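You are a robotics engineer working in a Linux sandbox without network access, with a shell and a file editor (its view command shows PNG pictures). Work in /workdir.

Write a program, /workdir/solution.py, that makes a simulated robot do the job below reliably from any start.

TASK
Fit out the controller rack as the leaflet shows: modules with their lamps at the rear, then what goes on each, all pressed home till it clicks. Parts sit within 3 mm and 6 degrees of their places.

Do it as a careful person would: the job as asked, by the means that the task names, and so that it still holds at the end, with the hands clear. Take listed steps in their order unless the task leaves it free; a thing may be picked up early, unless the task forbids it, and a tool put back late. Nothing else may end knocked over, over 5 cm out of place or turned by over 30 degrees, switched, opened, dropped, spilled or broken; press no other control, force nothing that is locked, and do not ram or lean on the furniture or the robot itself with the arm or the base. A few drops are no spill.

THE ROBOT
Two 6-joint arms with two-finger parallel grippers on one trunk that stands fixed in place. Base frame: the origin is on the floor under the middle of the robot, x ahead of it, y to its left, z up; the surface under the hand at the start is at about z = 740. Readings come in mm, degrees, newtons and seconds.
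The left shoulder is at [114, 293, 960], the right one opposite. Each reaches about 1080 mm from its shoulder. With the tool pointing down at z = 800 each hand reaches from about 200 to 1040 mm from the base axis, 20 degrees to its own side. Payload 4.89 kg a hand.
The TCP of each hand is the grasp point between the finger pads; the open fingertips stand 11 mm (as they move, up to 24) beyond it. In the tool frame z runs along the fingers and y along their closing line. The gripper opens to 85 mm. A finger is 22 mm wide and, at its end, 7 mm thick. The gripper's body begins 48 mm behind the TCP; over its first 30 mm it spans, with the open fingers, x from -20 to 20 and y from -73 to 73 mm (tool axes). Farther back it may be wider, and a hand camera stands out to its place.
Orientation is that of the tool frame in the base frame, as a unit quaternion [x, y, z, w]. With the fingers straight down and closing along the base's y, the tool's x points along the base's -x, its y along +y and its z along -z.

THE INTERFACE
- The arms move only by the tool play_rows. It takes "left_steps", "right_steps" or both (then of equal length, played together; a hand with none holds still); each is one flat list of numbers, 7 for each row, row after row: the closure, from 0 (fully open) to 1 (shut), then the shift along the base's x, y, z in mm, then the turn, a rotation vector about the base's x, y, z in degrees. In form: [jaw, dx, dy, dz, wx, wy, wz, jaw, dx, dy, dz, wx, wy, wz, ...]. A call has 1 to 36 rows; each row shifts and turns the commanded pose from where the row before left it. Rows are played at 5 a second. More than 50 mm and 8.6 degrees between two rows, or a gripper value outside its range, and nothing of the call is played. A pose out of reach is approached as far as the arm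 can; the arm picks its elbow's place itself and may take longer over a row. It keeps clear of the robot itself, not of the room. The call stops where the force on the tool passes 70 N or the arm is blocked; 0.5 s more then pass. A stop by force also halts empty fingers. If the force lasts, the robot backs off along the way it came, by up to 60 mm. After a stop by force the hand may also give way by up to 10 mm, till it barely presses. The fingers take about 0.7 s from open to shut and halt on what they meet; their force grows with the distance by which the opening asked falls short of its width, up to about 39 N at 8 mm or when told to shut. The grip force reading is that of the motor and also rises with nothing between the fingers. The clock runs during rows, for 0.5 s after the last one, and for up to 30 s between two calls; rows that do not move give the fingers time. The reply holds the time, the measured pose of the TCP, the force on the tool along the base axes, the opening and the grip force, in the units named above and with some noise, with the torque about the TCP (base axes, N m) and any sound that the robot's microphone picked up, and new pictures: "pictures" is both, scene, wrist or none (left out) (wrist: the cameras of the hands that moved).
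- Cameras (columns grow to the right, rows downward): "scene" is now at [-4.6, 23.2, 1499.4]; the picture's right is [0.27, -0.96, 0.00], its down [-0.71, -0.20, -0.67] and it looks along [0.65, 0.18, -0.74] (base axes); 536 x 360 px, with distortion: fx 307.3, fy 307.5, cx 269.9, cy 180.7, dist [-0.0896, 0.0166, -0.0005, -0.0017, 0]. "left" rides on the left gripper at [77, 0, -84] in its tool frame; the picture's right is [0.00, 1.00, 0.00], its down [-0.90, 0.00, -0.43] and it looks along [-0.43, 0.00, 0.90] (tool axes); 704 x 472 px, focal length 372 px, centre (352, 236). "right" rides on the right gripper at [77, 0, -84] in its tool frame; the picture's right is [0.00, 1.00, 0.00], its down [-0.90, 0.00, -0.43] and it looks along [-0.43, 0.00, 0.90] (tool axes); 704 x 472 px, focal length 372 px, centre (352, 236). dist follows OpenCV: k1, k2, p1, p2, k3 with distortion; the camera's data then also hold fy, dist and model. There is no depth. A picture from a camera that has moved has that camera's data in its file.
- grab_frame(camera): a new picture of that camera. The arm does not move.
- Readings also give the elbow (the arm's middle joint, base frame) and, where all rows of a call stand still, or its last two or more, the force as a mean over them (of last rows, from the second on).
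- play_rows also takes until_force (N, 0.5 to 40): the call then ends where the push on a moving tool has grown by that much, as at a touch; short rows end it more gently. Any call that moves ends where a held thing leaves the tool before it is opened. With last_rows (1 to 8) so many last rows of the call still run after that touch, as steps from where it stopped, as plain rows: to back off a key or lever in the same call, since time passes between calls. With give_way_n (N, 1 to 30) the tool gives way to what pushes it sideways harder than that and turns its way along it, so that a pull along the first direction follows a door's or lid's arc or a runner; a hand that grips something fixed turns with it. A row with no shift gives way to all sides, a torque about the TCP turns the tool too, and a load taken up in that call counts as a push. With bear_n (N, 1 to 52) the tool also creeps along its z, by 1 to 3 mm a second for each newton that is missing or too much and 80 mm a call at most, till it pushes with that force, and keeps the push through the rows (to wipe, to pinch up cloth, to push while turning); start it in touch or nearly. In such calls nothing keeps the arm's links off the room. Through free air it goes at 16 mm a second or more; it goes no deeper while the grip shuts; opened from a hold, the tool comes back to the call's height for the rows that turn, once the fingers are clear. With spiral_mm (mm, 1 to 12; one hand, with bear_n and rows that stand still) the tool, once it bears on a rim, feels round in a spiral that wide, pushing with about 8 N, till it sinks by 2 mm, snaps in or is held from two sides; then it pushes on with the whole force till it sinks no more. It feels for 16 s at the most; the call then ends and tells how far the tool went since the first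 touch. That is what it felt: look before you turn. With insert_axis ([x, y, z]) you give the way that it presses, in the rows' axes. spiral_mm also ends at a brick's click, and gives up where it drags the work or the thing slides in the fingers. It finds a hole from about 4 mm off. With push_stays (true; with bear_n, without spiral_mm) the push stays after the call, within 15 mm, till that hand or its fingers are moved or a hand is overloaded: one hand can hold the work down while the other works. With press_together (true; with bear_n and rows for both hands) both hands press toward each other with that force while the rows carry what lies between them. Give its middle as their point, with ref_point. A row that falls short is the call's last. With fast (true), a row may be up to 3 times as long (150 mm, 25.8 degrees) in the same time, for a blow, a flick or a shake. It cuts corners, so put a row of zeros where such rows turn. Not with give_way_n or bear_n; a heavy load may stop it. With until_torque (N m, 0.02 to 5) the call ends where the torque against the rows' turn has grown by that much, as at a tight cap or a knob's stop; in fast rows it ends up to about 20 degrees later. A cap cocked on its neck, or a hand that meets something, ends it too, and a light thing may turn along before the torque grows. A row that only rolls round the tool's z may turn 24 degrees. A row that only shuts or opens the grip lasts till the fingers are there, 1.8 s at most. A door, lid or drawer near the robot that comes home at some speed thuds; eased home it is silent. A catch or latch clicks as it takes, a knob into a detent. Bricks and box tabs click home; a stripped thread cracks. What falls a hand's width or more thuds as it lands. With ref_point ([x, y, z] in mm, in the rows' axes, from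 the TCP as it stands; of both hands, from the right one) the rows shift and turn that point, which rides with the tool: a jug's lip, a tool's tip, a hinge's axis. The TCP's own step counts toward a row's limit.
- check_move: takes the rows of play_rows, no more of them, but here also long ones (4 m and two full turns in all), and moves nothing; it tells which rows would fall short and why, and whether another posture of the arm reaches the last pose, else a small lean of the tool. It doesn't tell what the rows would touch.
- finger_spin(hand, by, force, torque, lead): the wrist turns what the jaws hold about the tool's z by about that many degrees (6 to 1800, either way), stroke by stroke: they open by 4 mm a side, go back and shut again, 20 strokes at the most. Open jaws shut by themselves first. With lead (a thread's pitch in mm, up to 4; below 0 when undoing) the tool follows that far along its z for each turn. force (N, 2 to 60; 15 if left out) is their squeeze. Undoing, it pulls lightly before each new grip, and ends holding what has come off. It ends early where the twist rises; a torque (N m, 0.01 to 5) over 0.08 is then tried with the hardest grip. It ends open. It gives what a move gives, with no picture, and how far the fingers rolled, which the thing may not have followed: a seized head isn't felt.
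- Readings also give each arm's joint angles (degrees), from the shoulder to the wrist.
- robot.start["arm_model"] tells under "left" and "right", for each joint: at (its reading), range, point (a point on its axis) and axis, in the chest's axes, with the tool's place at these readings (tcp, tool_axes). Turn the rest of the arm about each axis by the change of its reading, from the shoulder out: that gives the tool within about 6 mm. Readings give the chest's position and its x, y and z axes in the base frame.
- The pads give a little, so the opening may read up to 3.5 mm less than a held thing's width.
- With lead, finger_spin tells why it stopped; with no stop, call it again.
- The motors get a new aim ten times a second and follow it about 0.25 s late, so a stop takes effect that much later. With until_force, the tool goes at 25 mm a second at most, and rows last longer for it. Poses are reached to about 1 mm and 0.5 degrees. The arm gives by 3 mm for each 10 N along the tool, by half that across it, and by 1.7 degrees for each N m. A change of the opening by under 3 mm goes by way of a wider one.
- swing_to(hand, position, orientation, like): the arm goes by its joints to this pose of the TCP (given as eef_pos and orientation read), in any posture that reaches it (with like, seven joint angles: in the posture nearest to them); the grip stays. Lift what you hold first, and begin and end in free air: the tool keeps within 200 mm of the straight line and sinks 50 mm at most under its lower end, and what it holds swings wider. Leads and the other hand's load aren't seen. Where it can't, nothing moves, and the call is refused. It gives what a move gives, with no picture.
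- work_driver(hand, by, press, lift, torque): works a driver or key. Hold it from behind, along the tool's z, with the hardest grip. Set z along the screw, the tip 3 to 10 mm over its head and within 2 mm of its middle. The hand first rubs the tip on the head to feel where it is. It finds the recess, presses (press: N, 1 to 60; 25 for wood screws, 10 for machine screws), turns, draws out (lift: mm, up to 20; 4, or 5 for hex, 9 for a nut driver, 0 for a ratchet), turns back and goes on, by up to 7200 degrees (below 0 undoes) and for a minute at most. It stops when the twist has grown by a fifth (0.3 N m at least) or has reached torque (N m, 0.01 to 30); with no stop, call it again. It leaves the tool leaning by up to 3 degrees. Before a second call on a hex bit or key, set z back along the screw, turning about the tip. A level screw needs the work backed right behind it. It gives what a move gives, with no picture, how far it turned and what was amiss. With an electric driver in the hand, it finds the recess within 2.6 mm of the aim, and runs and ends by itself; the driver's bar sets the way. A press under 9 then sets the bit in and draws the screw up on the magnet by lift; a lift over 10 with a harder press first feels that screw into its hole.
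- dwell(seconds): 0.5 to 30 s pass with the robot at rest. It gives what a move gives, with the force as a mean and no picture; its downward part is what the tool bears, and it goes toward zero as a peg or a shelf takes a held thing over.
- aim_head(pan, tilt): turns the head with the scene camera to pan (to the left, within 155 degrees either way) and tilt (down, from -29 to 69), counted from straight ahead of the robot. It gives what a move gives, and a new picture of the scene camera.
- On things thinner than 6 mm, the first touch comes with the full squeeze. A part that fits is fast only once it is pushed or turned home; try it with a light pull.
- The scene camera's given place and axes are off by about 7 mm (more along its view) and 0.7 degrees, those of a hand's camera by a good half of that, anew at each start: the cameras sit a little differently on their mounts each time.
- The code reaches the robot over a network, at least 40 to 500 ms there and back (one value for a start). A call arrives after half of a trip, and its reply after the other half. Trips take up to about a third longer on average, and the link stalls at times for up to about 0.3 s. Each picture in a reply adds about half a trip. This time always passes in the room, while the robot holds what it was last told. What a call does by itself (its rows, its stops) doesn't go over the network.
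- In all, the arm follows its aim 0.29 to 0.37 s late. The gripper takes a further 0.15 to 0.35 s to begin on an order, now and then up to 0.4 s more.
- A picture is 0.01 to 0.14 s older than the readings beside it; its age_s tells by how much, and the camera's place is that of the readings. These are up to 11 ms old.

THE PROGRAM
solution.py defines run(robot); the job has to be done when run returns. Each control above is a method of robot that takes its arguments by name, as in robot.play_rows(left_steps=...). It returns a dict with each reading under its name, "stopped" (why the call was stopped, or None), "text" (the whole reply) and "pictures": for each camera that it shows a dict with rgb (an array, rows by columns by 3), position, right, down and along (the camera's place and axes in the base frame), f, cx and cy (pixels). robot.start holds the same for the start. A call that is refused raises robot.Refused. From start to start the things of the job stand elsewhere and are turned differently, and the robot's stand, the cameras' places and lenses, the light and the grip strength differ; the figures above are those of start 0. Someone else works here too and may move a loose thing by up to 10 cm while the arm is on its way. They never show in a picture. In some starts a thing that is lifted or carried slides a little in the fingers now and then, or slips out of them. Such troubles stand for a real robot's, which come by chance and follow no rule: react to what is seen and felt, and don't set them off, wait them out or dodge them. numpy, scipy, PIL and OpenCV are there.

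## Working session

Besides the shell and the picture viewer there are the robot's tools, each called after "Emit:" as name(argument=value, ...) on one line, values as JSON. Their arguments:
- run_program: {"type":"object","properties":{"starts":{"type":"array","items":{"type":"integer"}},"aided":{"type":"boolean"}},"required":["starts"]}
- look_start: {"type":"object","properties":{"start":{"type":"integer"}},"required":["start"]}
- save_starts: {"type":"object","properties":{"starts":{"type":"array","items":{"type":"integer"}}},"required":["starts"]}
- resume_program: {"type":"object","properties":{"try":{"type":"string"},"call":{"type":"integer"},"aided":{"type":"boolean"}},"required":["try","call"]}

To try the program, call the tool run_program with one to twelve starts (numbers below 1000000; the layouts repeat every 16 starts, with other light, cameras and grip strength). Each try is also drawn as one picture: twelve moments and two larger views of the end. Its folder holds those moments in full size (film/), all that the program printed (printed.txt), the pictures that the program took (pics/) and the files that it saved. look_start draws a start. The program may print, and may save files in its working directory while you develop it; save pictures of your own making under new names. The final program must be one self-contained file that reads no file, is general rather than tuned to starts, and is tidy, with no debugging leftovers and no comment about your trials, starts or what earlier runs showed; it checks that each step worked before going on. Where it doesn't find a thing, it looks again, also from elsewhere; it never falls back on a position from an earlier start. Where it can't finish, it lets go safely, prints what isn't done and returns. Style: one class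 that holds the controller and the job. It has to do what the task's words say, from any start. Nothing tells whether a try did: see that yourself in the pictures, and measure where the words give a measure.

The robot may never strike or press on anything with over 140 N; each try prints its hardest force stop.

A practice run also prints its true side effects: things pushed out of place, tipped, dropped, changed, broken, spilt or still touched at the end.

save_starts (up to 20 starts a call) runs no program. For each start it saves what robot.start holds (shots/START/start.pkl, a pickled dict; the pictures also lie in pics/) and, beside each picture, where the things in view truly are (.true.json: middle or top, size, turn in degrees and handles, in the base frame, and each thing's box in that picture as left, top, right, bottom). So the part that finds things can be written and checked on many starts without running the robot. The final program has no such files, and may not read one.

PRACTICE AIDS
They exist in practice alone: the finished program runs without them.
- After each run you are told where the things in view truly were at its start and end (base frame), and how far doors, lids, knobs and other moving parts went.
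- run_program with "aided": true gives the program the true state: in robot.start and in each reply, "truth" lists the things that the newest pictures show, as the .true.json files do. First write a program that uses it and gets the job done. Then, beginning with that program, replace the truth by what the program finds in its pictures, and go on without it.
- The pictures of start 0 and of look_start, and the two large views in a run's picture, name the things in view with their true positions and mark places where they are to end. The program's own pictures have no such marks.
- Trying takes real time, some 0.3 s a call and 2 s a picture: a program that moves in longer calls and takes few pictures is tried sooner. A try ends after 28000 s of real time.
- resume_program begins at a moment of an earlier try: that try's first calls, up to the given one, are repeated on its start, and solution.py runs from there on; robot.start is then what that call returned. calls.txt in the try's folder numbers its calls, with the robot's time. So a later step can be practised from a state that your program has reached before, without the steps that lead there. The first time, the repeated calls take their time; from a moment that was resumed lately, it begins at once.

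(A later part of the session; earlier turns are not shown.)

Emit:
run_program(starts=[1,2,4,5,6,7,8,9,10,11,14,15], aided=true)

```text
start 1: the program did not end by itself; ended at 112 s after 45 calls; force stops 0; side effects: none; picture: runs/013_start1/film.png
truly, at the start (base frame, mm): power module middle [783.0, 353.0, 782.0], turned -90.0 degrees; processor module middle [800.0, 145.0, 782.0], turned 40.0 degrees; input module middle [771.0, 247.0, 782.0], turned 149.0 degrees; output module middle [783.0, 416.0, 782.0], turned -90.0 degrees; analogue module middle [771.0, 54.0, 768.0], turned 84.0 degrees; counter module middle [559.0, 259.0, 774.0], turned -50.0 degrees; power connector middle [703.0, 466.0, 751.0], turned 90.0 degrees; memory cartridge middle [659.0, 358.0, 759.0], turned -122.0 degrees; terminal block middle [730.0, 406.0, 759.0], turned 25.0 degrees; terminal block middle [588.0, 148.0, 751.0], turned -179.0 degrees; terminal block middle [652.0, 499.0, 751.0], turned 168.0 degrees; terminal block middle [626.0, 72.0, 746.0], turned -34.0 degrees; controller rack middle [745.0, -85.0, 756.0], turned -90.0 degrees; module board middle [735.0, 260.0, 744.0], turned -90.0 degrees
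truly, at the end (base frame, mm): power module middle [783.0, 353.0, 782.0], turned -90.0 degrees; processor module middle [800.0, 145.0, 782.0], turned 40.0 degrees; input module middle [771.0, 247.0, 782.0], turned 149.0 degrees; output module middle [783.0, 416.0, 782.0], turned -90.0 degrees; analogue module middle [771.0, 54.0, 768.0], turned 84.0 degrees; counter module middle [559.0, 259.0, 774.0], turned -50.0 degrees; power connector middle [703.0, 466.0, 751.0], turned 90.0 degrees; memory cartridge middle [659.0, 358.0, 759.0], turned -122.0 degrees; terminal block middle [730.0, 406.0, 759.0], turned 25.0 degrees; terminal block middle [588.0, 148.0, 751.0], turned -179.0 degrees; terminal block middle [652.0, 499.0, 751.0], turned 168.0 degrees; terminal block middle [626.0, 72.0, 746.0], turned -34.0 degrees; module board middle [735.0, 260.0, 744.0], turned -90.0 degrees; controller leaflet middle [997.0, 103.0, 873.0], turned -84.0 degrees; controller rack middle [745.0, -85.0, 756.0], turned -90.0 degrees

start 2: the program did not end by itself; ended at 104 s after 45 calls; force stops 0; side effects: none; picture: runs/013_start2/film.png
truly, at the start (base frame, mm): power module middle [866.0, 359.0, 774.0], turned 146.0 degrees; processor module middle [733.0, 121.0, 782.0], turned -90.0 degrees; input module middle [774.0, 195.0, 782.0], turned -105.0 degrees; output module middle [660.0, 447.0, 751.0], turned 96.0 degrees; analogue module middle [733.0, 54.0, 782.0], turned -90.0 degrees; counter module middle [916.0, 271.0, 774.0], turned 107.0 degrees; power connector middle [656.0, 513.0, 751.0], turned -127.0 degrees; terminal block middle [556.0, -7.0, 751.0], turned -100.0 degrees; terminal block middle [521.0, 287.0, 751.0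], turned -40.0 degrees; terminal block middle [577.0, 162.0, 751.0], turned 24.0 degrees; terminal block middle [622.0, 186.0, 759.0], turned 85.0 degrees; controller rack middle [695.0, -135.0, 756.0], turned -90.0 degrees; module board middle [685.0, 210.0, 744.0], turned -90.0 degrees; controller leaflet middle [944.0, -13.0, 873.0], turned -91.0 degrees
truly, at the end (base frame, mm): power module middle [866.0, 359.0, 774.0], turned 146.0 degrees; processor module middle [733.0, 121.0, 782.0], turned -90.0 degrees; input module middle [774.0, 195.0, 782.0], turned -105.0 degrees; output module middle [660.0, 447.0, 751.0], turned 96.0 degrees; analogue module middle [733.0, 54.0, 782.0], turned -90.0 degrees; counter module middle [916.0, 271.0, 774.0], turned 107.0 degrees; power connector middle [656.0, 513.0, 751.0], turned -127.0 degrees; memory cartridge middle [782.0, 58.0, 751.0], turned -89.0 degrees; terminal block middle [556.0, -7.0, 751.0], turned -100.0 degrees; terminal block middle [521.0, 287.0, 751.0], turned -40.0 degrees; terminal block middle [577.0, 162.0, 751.0], turned 24.0 degrees; terminal block middle [622.0, 186.0, 759.0], turned 85.0 degrees; module board middle [685.0, 210.0, 744.0], turned -90.0 degrees; controller rack middle [695.0, -135.0, 756.0], turned -90.0 degrees; controller leaflet middle [944.0, -13.0, 873.0], turned -91.0 degrees

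start 4: the program ran to its end; ended at 1116 s after 395 calls; force stops 0; side effects: none; picture: runs/013_start4/film.png
truly, at the start (base frame, mm): power module middle [523.0, 369.0, 774.0], turned -82.0 degrees; processor module middle [732.0, 260.0, 782.0], turned -90.0 degrees; input module middle [793.0, 311.0, 774.0], turned 175.0 degrees; output module middle [691.0, 436.0, 782.0], turned 40.0 degrees; analogue module middle [682.0, 144.0, 782.0], turned 105.0 degrees; counter module middle [733.0, 340.0, 782.0], turned -90.0 degrees; power connector middle [786.0, 153.0, 755.0], turned -76.0 degrees; memory cartridge middle [664.0, 513.0, 751.0], turned -99.0 degrees; terminal block middle [550.0, 280.0, 751.0], turned -78.0 degrees; terminal block middle [770.0, 459.0, 759.0], turned 12.0 degrees; terminal block middle [770.0, 530.0, 751.0], turned -154.0 degrees; terminal block middle [628.0, 431.0, 759.0], turned 121.0 degrees; controller rack middle [695.0, -35.0, 756.0], turned -90.0 degrees; hose plug middle [798.0, 542.0, 746.0], turned 90.0 degrees; controller leaflet middle [929.0, 103.0, 873.0], turned -93.0 degrees; hose plug middle [798.0, 578.0, 746.0], turned -90.0 degrees
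truly, at the end (base frame, mm): power module middle [695.0, 52.0, 798.0], turned -90.0 degrees; processor module middle [695.0, -3.0, 798.0], turned -90.0 degrees; input module middle [695.0, -47.0, 798.0], turned -90.0 degrees; output module middle [695.0, -75.0, 798.0], turned -89.0 degrees; analogue module middle [695.0, -104.0, 798.0], turned -90.0 degrees; counter module middle [695.0, -133.0, 798.0], turned -90.0 degrees; power connector middle [690.0, 52.0, 837.0], turned -90.0 degrees; memory cartridge middle [690.0, -3.0, 837.0], turned 90.0 degrees; terminal block middle [690.0, -104.0, 837.0], turned 90.0 degrees; terminal block middle [690.0, -75.0, 837.0], turned 90.0 degrees; terminal block middle [690.0, -47.0, 837.0], turned 90.0 degrees; terminal block middle [690.0, -134.0, 837.0], turned 90.0 degrees
cpu 132 pics 106

start 5: the program ran to its end; ended at 1377 s after 509 calls; force stops 0; side effects: none; picture: runs/013_start5/film.png
truly, at the start (base frame, mm): power module middle [583.0, 303.0, 782.0], turned -90.0 degrees; processor module middle [617.0, 111.0, 782.0], turned 175.0 degrees; input module middle [694.0, 242.0, 774.0], turned 54.0 degrees; output module middle [697.0, 352.0, 774.0], turned -68.0 degrees; analogue module middle [564.0, 68.0, 782.0], turned 180.0 degrees; counter module middle [510.0, 283.0, 782.0], turned 118.0 degrees; power connector middle [458.0, 469.0, 751.0], turned 126.0 degrees; memory cartridge middle [451.0, 2.0, 751.0], turned 34.0 degrees; terminal block middle [596.0, 370.0, 759.0], turned 159.0 degrees; terminal block middle [371.0, 225.0, 751.0], turned -86.0 degrees; terminal block middle [452.0, 402.0, 746.0], turned -173.0 degrees; terminal block middle [430.0, -38.0,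 751.0], turned 99.0 degrees; hose plug middle [648.0, 442.0, 746.0], turned 90.0 degrees; hose plug middle [648.0, 478.0, 746.0], turned -90.0 degrees; hose plug middle [648.0, 507.0, 746.0], turned 90.0 degrees; hose plug middle [648.0, 543.0, 746.0], turned -90.0 degrees
truly, at the end (base frame, mm): power module middle [545.0, -48.0, 798.0], turned -90.0 degrees; processor module middle [545.0, -103.0, 798.0], turned -90.0 degrees; input module middle [545.0, -147.0, 798.0], turned -90.0 degrees; output module middle [545.0, -175.0, 798.0], turned -90.0 degrees; analogue module middle [545.0, -204.0, 798.0], turned -90.0 degrees; counter module middle [545.0, -233.0, 798.0], turned -90.0 degrees; power connector middle [540.0, -48.0, 837.0], turned -89.0 degrees; memory cartridge middle [540.0, -103.0, 837.0], turned -90.0 degrees; terminal block middle [540.0, -233.0, 837.0], turned -90.0 degrees; terminal block middle [540.0, -175.0, 837.0], turned -90.0 degrees; terminal block middle [540.0, -147.0, 837.0], turned 91.0 degrees; terminal block middle [540.0, -204.0, 837.0], turned -90.0 degrees; hose plug middle [648.0, -472.0, 746.0], turned -90.0 degrees; hose plug middle [648.0, -508.0, 746.0], turned 90.0 degrees; hose plug middle [648.0, -537.0, 746.0], turned -90.0 degrees; module board middle [535.0, 210.0, 744.0], turned -90.0 degrees
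cpu 177 pics 137

start 6: the program ran to its end; ended at 996 s after 490 calls; force stops 0; side effects: none; picture: runs/013_start6/film.png
truly, at the start (base frame, mm): power module middle [652.0, 327.0, 782.0], turned 147.0 degrees; processor module middle [711.0, 117.0, 782.0], turned -18.0 degrees; input module middle [733.0, 188.0, 782.0], turned -90.0 degrees; output module middle [873.0, 249.0, 774.0], turned -58.0 degrees; analogue module middle [808.0, 82.0, 774.0], turned 10.0 degrees; counter module middle [733.0, 240.0, 782.0], turned -90.0 degrees; power connector middle [606.0, 40.0, 759.0], turned 50.0 degrees; memory cartridge middle [556.0, 23.0, 751.0], turned 14.0 degrees; terminal block middle [739.0, 35.0, 759.0], turned -54.0 degrees; terminal block middle [784.0, 140.0, 756.0], turned -78.0 degrees; terminal block middle [773.0, 287.0, 759.0], turned -169.0 degrees; terminal block middle [557.0, 157.0, 751.0], turned 63.0 degrees; controller rack middle [695.0, -135.0, 756.0], turned -90.0 degrees; module board middle [685.0, 210.0, 744.0], turned -90.0 degrees
truly, at the end (base frame, mm): power module middle [695.0, -48.0, 798.0], turned -90.0 degrees; processor module middle [695.0, -103.0, 798.0], turned -90.0 degrees; input module middle [695.0, -147.0, 798.0], turned -90.0 degrees; output module middle [695.0, -176.0, 798.0], turned -90.0 degrees; analogue module middle [695.0, -204.0, 798.0], turned -91.0 degrees; counter module middle [695.0, -233.0, 798.0], turned -90.0 degrees; power connector middle [690.0, -48.0, 837.0], turned -90.0 degrees; memory cartridge middle [690.0, -103.0, 837.0], turned -90.0 degrees; terminal block middle [690.0, -204.0, 837.0], turned -90.0 degrees; terminal block middle [690.0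, -146.0, 837.0], turned 90.0 degrees; terminal block middle [690.0, -233.0, 837.0], turned 90.0 degrees; terminal block middle [690.0, -175.0, 837.0], turned 90.0 degrees
cpu 161 pics 122

start 7: the program ran to its end; ended at 1492 s after 500 calls; force stops 0; side effects: none; picture: runs/013_start7/film.png
truly, at the start (base frame, mm): power module middle [842.0, 270.0, 774.0], turned -179.0 degrees; processor module middle [589.0, 117.0, 782.0], turned 12.0 degrees; input module middle [760.0, 160.0, 751.0], turned 150.0 degrees; output module middle [690.0, 325.0, 782.0], turned 71.0 degrees; analogue module middle [683.0, 54.0, 782.0], turned -90.0 degrees; counter module middle [683.0, 240.0, 782.0], turned -90.0 degrees; power connector middle [536.0, -59.0, 751.0], turned 84.0 degrees; memory cartridge middle [740.0, 357.0, 745.0], turned -122.0 degrees; terminal block middle [674.0, 153.0, 759.0], turned -139.0 degrees; terminal block middle [444.0, 57.0, 751.0], turned -54.0 degrees; terminal block middle [516.0, 281.0, 751.0], turned -137.0 degrees; terminal block middle [546.0, 180.0, 759.0], turned -134.0 degrees; controller rack middle [645.0, -135.0, 756.0], turned -90.0 degrees; module board middle [635.0, 210.0, 744.0], turned -90.0 degrees; controller leaflet middle [880.0, -12.0, 873.0], turned -95.0 degrees; hose plug middle [748.0, 442.0, 746.0], turned 90.0 degrees
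truly, at the end (base frame, mm): power module middle [645.0, -48.0, 798.0], turned -90.0 degrees; processor module middle [645.0, -103.0, 798.0], turned -90.0 degrees; input module middle [645.0, -147.0, 798.0], turned -90.0 degrees; output module middle [645.0, -175.0, 798.0], turned -89.0 degrees; analogue module middle [645.0, -204.0, 798.0], turned -90.0 degrees; counter module middle [645.0, -233.0, 798.0], turned -90.0 degrees; power connector middle [640.0, -48.0, 837.0], turned -90.0 degrees; terminal block middle [640.0, -175.0, 837.0], turned -90.0 degrees; terminal block middle [640.0, -205.0, 837.0], turned -90.0 degrees; terminal block middle [640.0, -233.0, 837.0], turned -90.0 degrees; terminal block middle [640.0, -147.0, 837.0], turned 90.0 degrees
Not done: the memory cartridge is not home in its place.
cpu 191 pics 143

start 8: the program ran to its end; ended at 1074 s after 404 calls; force stops 0; side effects: none; picture: runs/013_start8/film.png
truly, at the start (base frame, mm): power module middle [849.0, 393.0, 774.0], turned 70.0 degrees; processor module middle [754.0, 139.0, 778.0], turned 1.0 degrees; input module middle [683.0, 238.0, 782.0], turned -90.0 degrees; output module middle [654.0, 391.0, 782.0], turned 162.0 degrees; analogue module middle [653.0, 106.0, 782.0], turned 146.0 degrees; counter module middle [706.0, 360.0, 782.0], turned -12.0 degrees; power connector middle [607.0, 315.0, 759.0], turned -100.0 degrees; memory cartridge middle [495.0, 491.0, 751.0], turned -68.0 degrees; terminal block middle [609.0, 203.0, 759.0], turned -29.0 degrees; terminal block middle [508.0, 15.0, 751.0], turned 83.0 degrees; terminal block middle [477.0, 383.0, 751.0], turned -61.0 degrees; terminal block middle [550.0, 307.0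, 759.0], turned 159.0 degrees; controller rack middle [645.0, -85.0, 756.0], turned -90.0 degrees; controller leaflet middle [893.0, 21.0, 873.0], turned -88.0 degrees; module board middle [635.0, 260.0, 744.0], turned -90.0 degrees
truly, at the end (base frame, mm): power module middle [645.0, 2.0, 798.0], turned -90.0 degrees; processor module middle [645.0, -53.0, 798.0], turned -89.0 degrees; input module middle [645.0, -96.0, 798.0], turned -89.0 degrees; output module middle [645.0, -126.0, 798.0], turned -90.0 degrees; analogue module middle [645.0, -154.0, 798.0], turned -90.0 degrees; counter module middle [645.0, -183.0, 798.0], turned -89.0 degrees; power connector middle [640.0, 1.0, 837.0], turned 91.0 degrees; memory cartridge middle [640.0, -53.0, 837.0], turned 90.0 degrees; terminal block middle [640.0, -154.0, 837.0], turned 91.0 degrees; terminal block middle [640.0, -96.0, 838.0], turned -90.0 degrees; terminal block middle [640.0, -126.0, 837.0], turned 92.0 degrees; terminal block middle [641.0, -183.0, 837.0], turned -88.0 degrees
cpu 203 pics 106

start 9: the program ran to its end; ended at 1522 s after 575 calls; force stops 0; side effects: none; picture: runs/013_start9/film.png
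truly, at the start (base frame, mm): power module middle [783.0, 303.0, 782.0], turned -90.0 degrees; processor module middle [812.0, 74.0, 782.0], turned -94.0 degrees; input module middle [736.0, 138.0, 782.0], turned -20.0 degrees; output module middle [648.0, 329.0, 782.0], turned -167.0 degrees; analogue module middle [741.0, 58.0, 782.0], turned -35.0 degrees; counter module middle [940.0, 236.0, 774.0], turned 13.0 degrees; power connector middle [651.0, 67.0, 759.0], turned -179.0 degrees; memory cartridge middle [607.0, 49.0, 751.0], turned -101.0 degrees; terminal block middle [687.0, 201.0, 759.0], turned -70.0 degrees; terminal block middle [592.0, 247.0, 751.0], turned -47.0 degrees; terminal block middle [597.0, 94.0, 751.0], turned 73.0 degrees; terminal block middle [892.0, 345.0, 751.0], turned 166.0 degrees; controller rack middle [745.0, -135.0, 756.0], turned -90.0 degrees; module board middle [735.0, 210.0, 744.0], turned -90.0 degrees; hose plug middle [848.0, 442.0, 746.0], turned 90.0 degrees; hose plug middle [848.0, 478.0, 746.0], turned -90.0 degrees
truly, at the end (base frame, mm): power module middle [745.0, -48.0, 798.0], turned -90.0 degrees; processor module middle [745.0, -103.0, 798.0], turned -90.0 degrees; input module middle [745.0, -147.0, 798.0], turned -90.0 degrees; output module middle [745.0, -175.0, 798.0], turned -90.0 degrees; analogue module middle [745.0, -204.0, 798.0], turned -90.0 degrees; counter module middle [745.0, -233.0, 798.0], turned -90.0 degrees; power connector middle [651.0, 67.0, 759.0], turned -179.0 degrees; memory cartridge middle [607.0, 49.0, 751.0], turned -101.0 degrees; terminal block middle [687.0, 201.0, 759.0], turned -70.0 degrees; terminal block middle [740.0, -175.0, 837.0], turned -90.0 degrees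; terminal block middle [597.0, 94.0, 751.0], turned 73.0 degrees; terminal block middle [740.0, -146.0, 837.0], turned 90.0 degrees
Not done: the input module is not home in its place.
Not done: the terminal block is not home in its place.
Not done: the terminal block is not home in its place.
Not done: the memory cartridge is not home in its place.
Not done: the power connector is not home in its place.
cpu 211 pics 130

start 10: the program ran to its end; ended at 1355 s after 484 calls; force stops 0; side effects: none; picture: runs/013_start10/film.png
truly, at the start (base frame, mm): power module middle [701.0, 288.0, 782.0], turned 76.0 degrees; processor module middle [714.0, 119.0, 782.0], turned -17.0 degrees; input module middle [683.0, 188.0, 782.0], turned -90.0 degrees; output module middle [785.0, 348.0, 774.0], turned -128.0 degrees; analogue module middle [621.0, 70.0, 782.0], turned -141.0 degrees; counter module middle [804.0, 223.0, 774.0], turned -82.0 degrees; power connector middle [710.0, 59.0, 759.0], turned -118.0 degrees; memory cartridge middle [617.0, 345.0, 759.0], turned 11.0 degrees; terminal block middle [534.0, 325.0, 756.0], turned -68.0 degrees; terminal block middle [494.0, 111.0, 751.0], turned -104.0 degrees; terminal block middle [531.0, 156.0, 755.0], turned 112.0 degrees; terminal block middle [546.0, 207.0, 759.0], turned 38.0 degrees; controller rack middle [645.0, -135.0, 756.0], turned -90.0 degrees; module board middle [635.0, 210.0, 744.0], turned -90.0 degrees; controller leaflet middle [874.0, -25.0, 873.0], turned -91.0 degrees
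truly, at the end (base frame, mm): power module middle [645.0, -48.0, 798.0], turned -90.0 degrees; processor module middle [645.0, -103.0, 798.0], turned -90.0 degrees; input module middle [645.0, -147.0, 798.0], turned -91.0 degrees; output module middle [645.0, -175.0, 798.0], turned -90.0 degrees; analogue module middle [645.0, -204.0, 798.0], turned -90.0 degrees; counter module middle [645.0, -233.0, 798.0], turned -90.0 degrees; power connector middle [640.0, -48.0, 837.0], turned -90.0 degrees; memory cartridge middle [640.0, -103.0, 837.0], turned -89.0 degrees; terminal block middle [640.0, -175.0, 837.0], turned 90.0 degrees; terminal block middle [640.0, -233.0, 837.0], turned -89.0 degrees; terminal block middle [640.0, -147.0, 837.0], turned 91.0 degrees; terminal block middle [640.0, -204.0, 837.0], turned -90.0 degrees
cpu 154 pics 125

start 11: the program ran to its end; ended at 1166 s after 391 calls; force stops 0; side effects: none; picture: runs/013_start11/film.png
truly, at the start (base frame, mm): power module middle [705.0, 315.0, 778.0], turned -84.0 degrees; processor module middle [608.0, 140.0, 782.0], turned 16.0 degrees; input module middle [755.0, 248.0, 774.0], turned 95.0 degrees; output module middle [566.0, 376.0, 782.0], turned -129.0 degrees; analogue module middle [657.0, 66.0, 782.0], turned -57.0 degrees; counter module middle [618.0, 274.0, 782.0], turned -126.0 degrees; power connector middle [652.0, 486.0, 751.0], turned -168.0 degrees; memory cartridge middle [461.0, 300.0, 751.0], turned -77.0 degrees; terminal block middle [777.0, 289.0, 751.0], turned -93.0 degrees; terminal block middle [700.0, 145.0, 751.0], turned 169.0 degrees; terminal block middle [451.0, 197.0, 751.0], turned -98.0 degrees; terminal block middle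 [496.0, 262.0, 759.0], turned -160.0 degrees; controller rack middle [595.0, -135.0, 756.0], turned -90.0 degrees; controller leaflet middle [840.0, -41.0, 873.0], turned -89.0 degrees; module board middle [585.0, 210.0, 744.0], turned -90.0 degrees; hose plug middle [698.0, 442.0, 746.0], turned 90.0 degrees
truly, at the end (base frame, mm): power module middle [595.0, -48.0, 798.0], turned -90.0 degrees; processor module middle [595.0, -103.0, 798.0], turned -90.0 degrees; input module middle [595.0, -146.0, 798.0], turned -90.0 degrees; output module middle [595.0, -175.0, 798.0], turned -90.0 degrees; analogue module middle [595.0, -204.0, 798.0], turned -90.0 degrees; counter module middle [595.0, -233.0, 798.0], turned -90.0 degrees; power connector middle [590.0, -48.0, 837.0], turned -90.0 degrees; memory cartridge middle [590.0, -102.0, 837.0], turned 90.0 degrees; terminal block middle [590.0, -233.0, 837.0], turned -90.0 degrees; terminal block middle [590.0, -175.0, 837.0], turned 90.0 degrees; terminal block middle [590.0, -204.0, 837.0], turned 90.0 degrees; terminal block middle [590.0, -146.0, 837.0], turned 90.0 degrees
cpu 139 pics 106

start 14: the program did not end by itself; ended at 122 s after 45 calls; force stops 0; side effects: none; picture: runs/013_start14/film.png
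truly, at the start (base frame, mm): power module middle [785.0, 297.0, 774.0], turned 80.0 degrees; processor module middle [683.0, 171.0, 782.0], turned -90.0 degrees; input module middle [616.0, 213.0, 782.0], turned 21.0 degrees; output module middle [668.0, 390.0, 782.0], turned -50.0 degrees; analogue module middle [683.0, 104.0, 782.0], turned -90.0 degrees; counter module middle [683.0, 290.0, 782.0], turned -90.0 degrees; power connector middle [756.0, 124.0, 751.0], turned -18.0 degrees; memory cartridge middle [808.0, 385.0, 751.0], turned -140.0 degrees; terminal block middle [754.0, 212.0, 751.0], turned -163.0 degrees; terminal block middle [624.0, 337.0, 759.0], turned 79.0 degrees; terminal block middle [538.0, 427.0, 757.0], turned 112.0 degrees; terminal block middle [624.0, 118.0, 759.0], turned -11.0 degrees; hose plug middle [748.0, 492.0, 746.0], turned 90.0 degrees; hose plug middle [748.0, 528.0, 746.0], turned -90.0 degrees; hose plug middle [748.0, 557.0, 746.0], turned 90.0 degrees; hose plug middle [748.0, 593.0, 746.0], turned -90.0 degrees
truly, at the end (base frame, mm): power module middle [785.0, 297.0, 774.0], turned 80.0 degrees; processor module middle [683.0, 171.0, 782.0], turned -90.0 degrees; input module middle [616.0, 213.0, 782.0], turned 21.0 degrees; output module middle [668.0, 390.0, 782.0], turned -50.0 degrees; analogue module middle [683.0, 104.0, 782.0], turned -90.0 degrees; counter module middle [683.0, 290.0, 782.0], turned -90.0 degrees; power connector middle [756.0, 124.0, 751.0], turned -18.0 degrees; terminal block middle [754.0, 212.0, 751.0], turned -163.0 degrees; terminal block middle [624.0, 337.0, 759.0], turned 79.0 degrees; terminal block middle [538.0, 427.0, 757.0], turned 112.0 degrees; terminal block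 middle [624.0, 118.0, 759.0], turned -11.0 degrees; module board middle [635.0, 260.0, 744.0], turned -90.0 degrees; controller rack middle [645.0, -85.0, 756.0], turned -90.0 degrees; controller leaflet middle [885.0, 38.0, 873.0], turned -89.0 degrees

start 15: the program ran to its end; ended at 1204 s after 450 calls; force stops 0; side effects: none; picture: runs/013_start15/film.png
truly, at the start (base frame, mm): power module middle [643.0, 368.0, 782.0], turned 157.0 degrees; processor module middle [733.0, 171.0, 782.0], turned -90.0 degrees; input module middle [703.0, 290.0, 782.0], turned -122.0 degrees; output module middle [700.0, 513.0, 774.0], turned -116.0 degrees; analogue module middle [756.0, 93.0, 782.0], turned 120.0 degrees; counter module middle [878.0, 334.0, 774.0], turned 123.0 degrees; power connector middle [571.0, 280.0, 747.0], turned 104.0 degrees; memory cartridge middle [945.0, 374.0, 751.0], turned 57.0 degrees; terminal block middle [596.0, 506.0, 751.0], turned 84.0 degrees; terminal block middle [484.0, 188.0, 751.0], turned -119.0 degrees; terminal block middle [672.0, 86.0, 759.0], turned 13.0 degrees; terminal block middle [557.0, 191.0, 751.0], turned -141.0 degrees; module board middle [685.0, 260.0, 744.0], turned -90.0 degrees; controller rack middle [695.0, -85.0, 756.0], turned -90.0 degrees; hose plug middle [798.0, 492.0, 746.0], turned 90.0 degrees; hose plug middle [798.0, 528.0, 746.0], turned -90.0 degrees
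truly, at the end (base frame, mm): power module middle [695.0, 2.0, 798.0], turned -90.0 degrees; processor module middle [695.0, -53.0, 798.0], turned -90.0 degrees; input module middle [695.0, -97.0, 798.0], turned -90.0 degrees; output module middle [695.0, -126.0, 798.0], turned -90.0 degrees; analogue module middle [695.0, -154.0, 798.0], turned -90.0 degrees; counter module middle [695.0, -183.0, 798.0], turned -90.0 degrees; power connector middle [690.0, 2.0, 837.0], turned 90.0 degrees; memory cartridge middle [689.0, -53.0, 838.0], turned -90.0 degrees; terminal block middle [690.0, -97.0, 837.0], turned -90.0 degrees; terminal block middle [690.0, -154.0, 837.0], turned 90.0 degrees; terminal block middle [690.0, -183.0, 837.0], turned -90.0 degrees; terminal block middle [690.0, -126.0, 837.0], turned 90.0 degrees
cpu 157 pics 118
```

```bash
cd /workdir; ls; ls runs | tail -30; free -m; nproc; for s in 1 2 14; do echo == $s; ls runs/013_start$s; cat runs/013_start$s/printed.txt | tail -20; tail -5 runs/013_start$s/calls.txt; done
```

```text
__pycache__
build.sh
pics
runs
shots
solution.py
src
start0
w
008_start4
008_start5
008_start6
008_start8
008_start9
009_start0
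009_start2
009_start3
010_start2
011_start0
012_start0
012_start1
012_start12
012_start2
012_start3
012_start4
012_start7
012_start9
013_start1
013_start10
013_start11
013_start14
013_start15
013_start2
013_start4
013_start5
013_start6
013_start7
013_start8
013_start9
               total        used        free      shared  buff/cache   available
Mem:            3987         416        3536          13         285        3571
Swap:              0           0           0
2
== 1
calls.txt
film
film.png
pics
printed.txt
solution.py
41 105.1 s grab_frame
42 107.4 s play_rows
43 107.7 s grab_frame
44 110.9 s play_rows
45 111.3 s grab_frame
== 2
calls.txt
film
film.png
pics
printed.txt
solution.py
41 97.8 s grab_frame
42 100.1 s play_rows
43 100.3 s grab_frame
44 103.4 s play_rows
45 103.6 s grab_frame
== 14
calls.txt
film
film.png
pics
printed.txt
solution.py
41 101.5 s grab_frame
42 115.1 s play_rows
43 116.2 s grab_frame
44 120.8 s play_rows
45 121.8 s grab_frame
```

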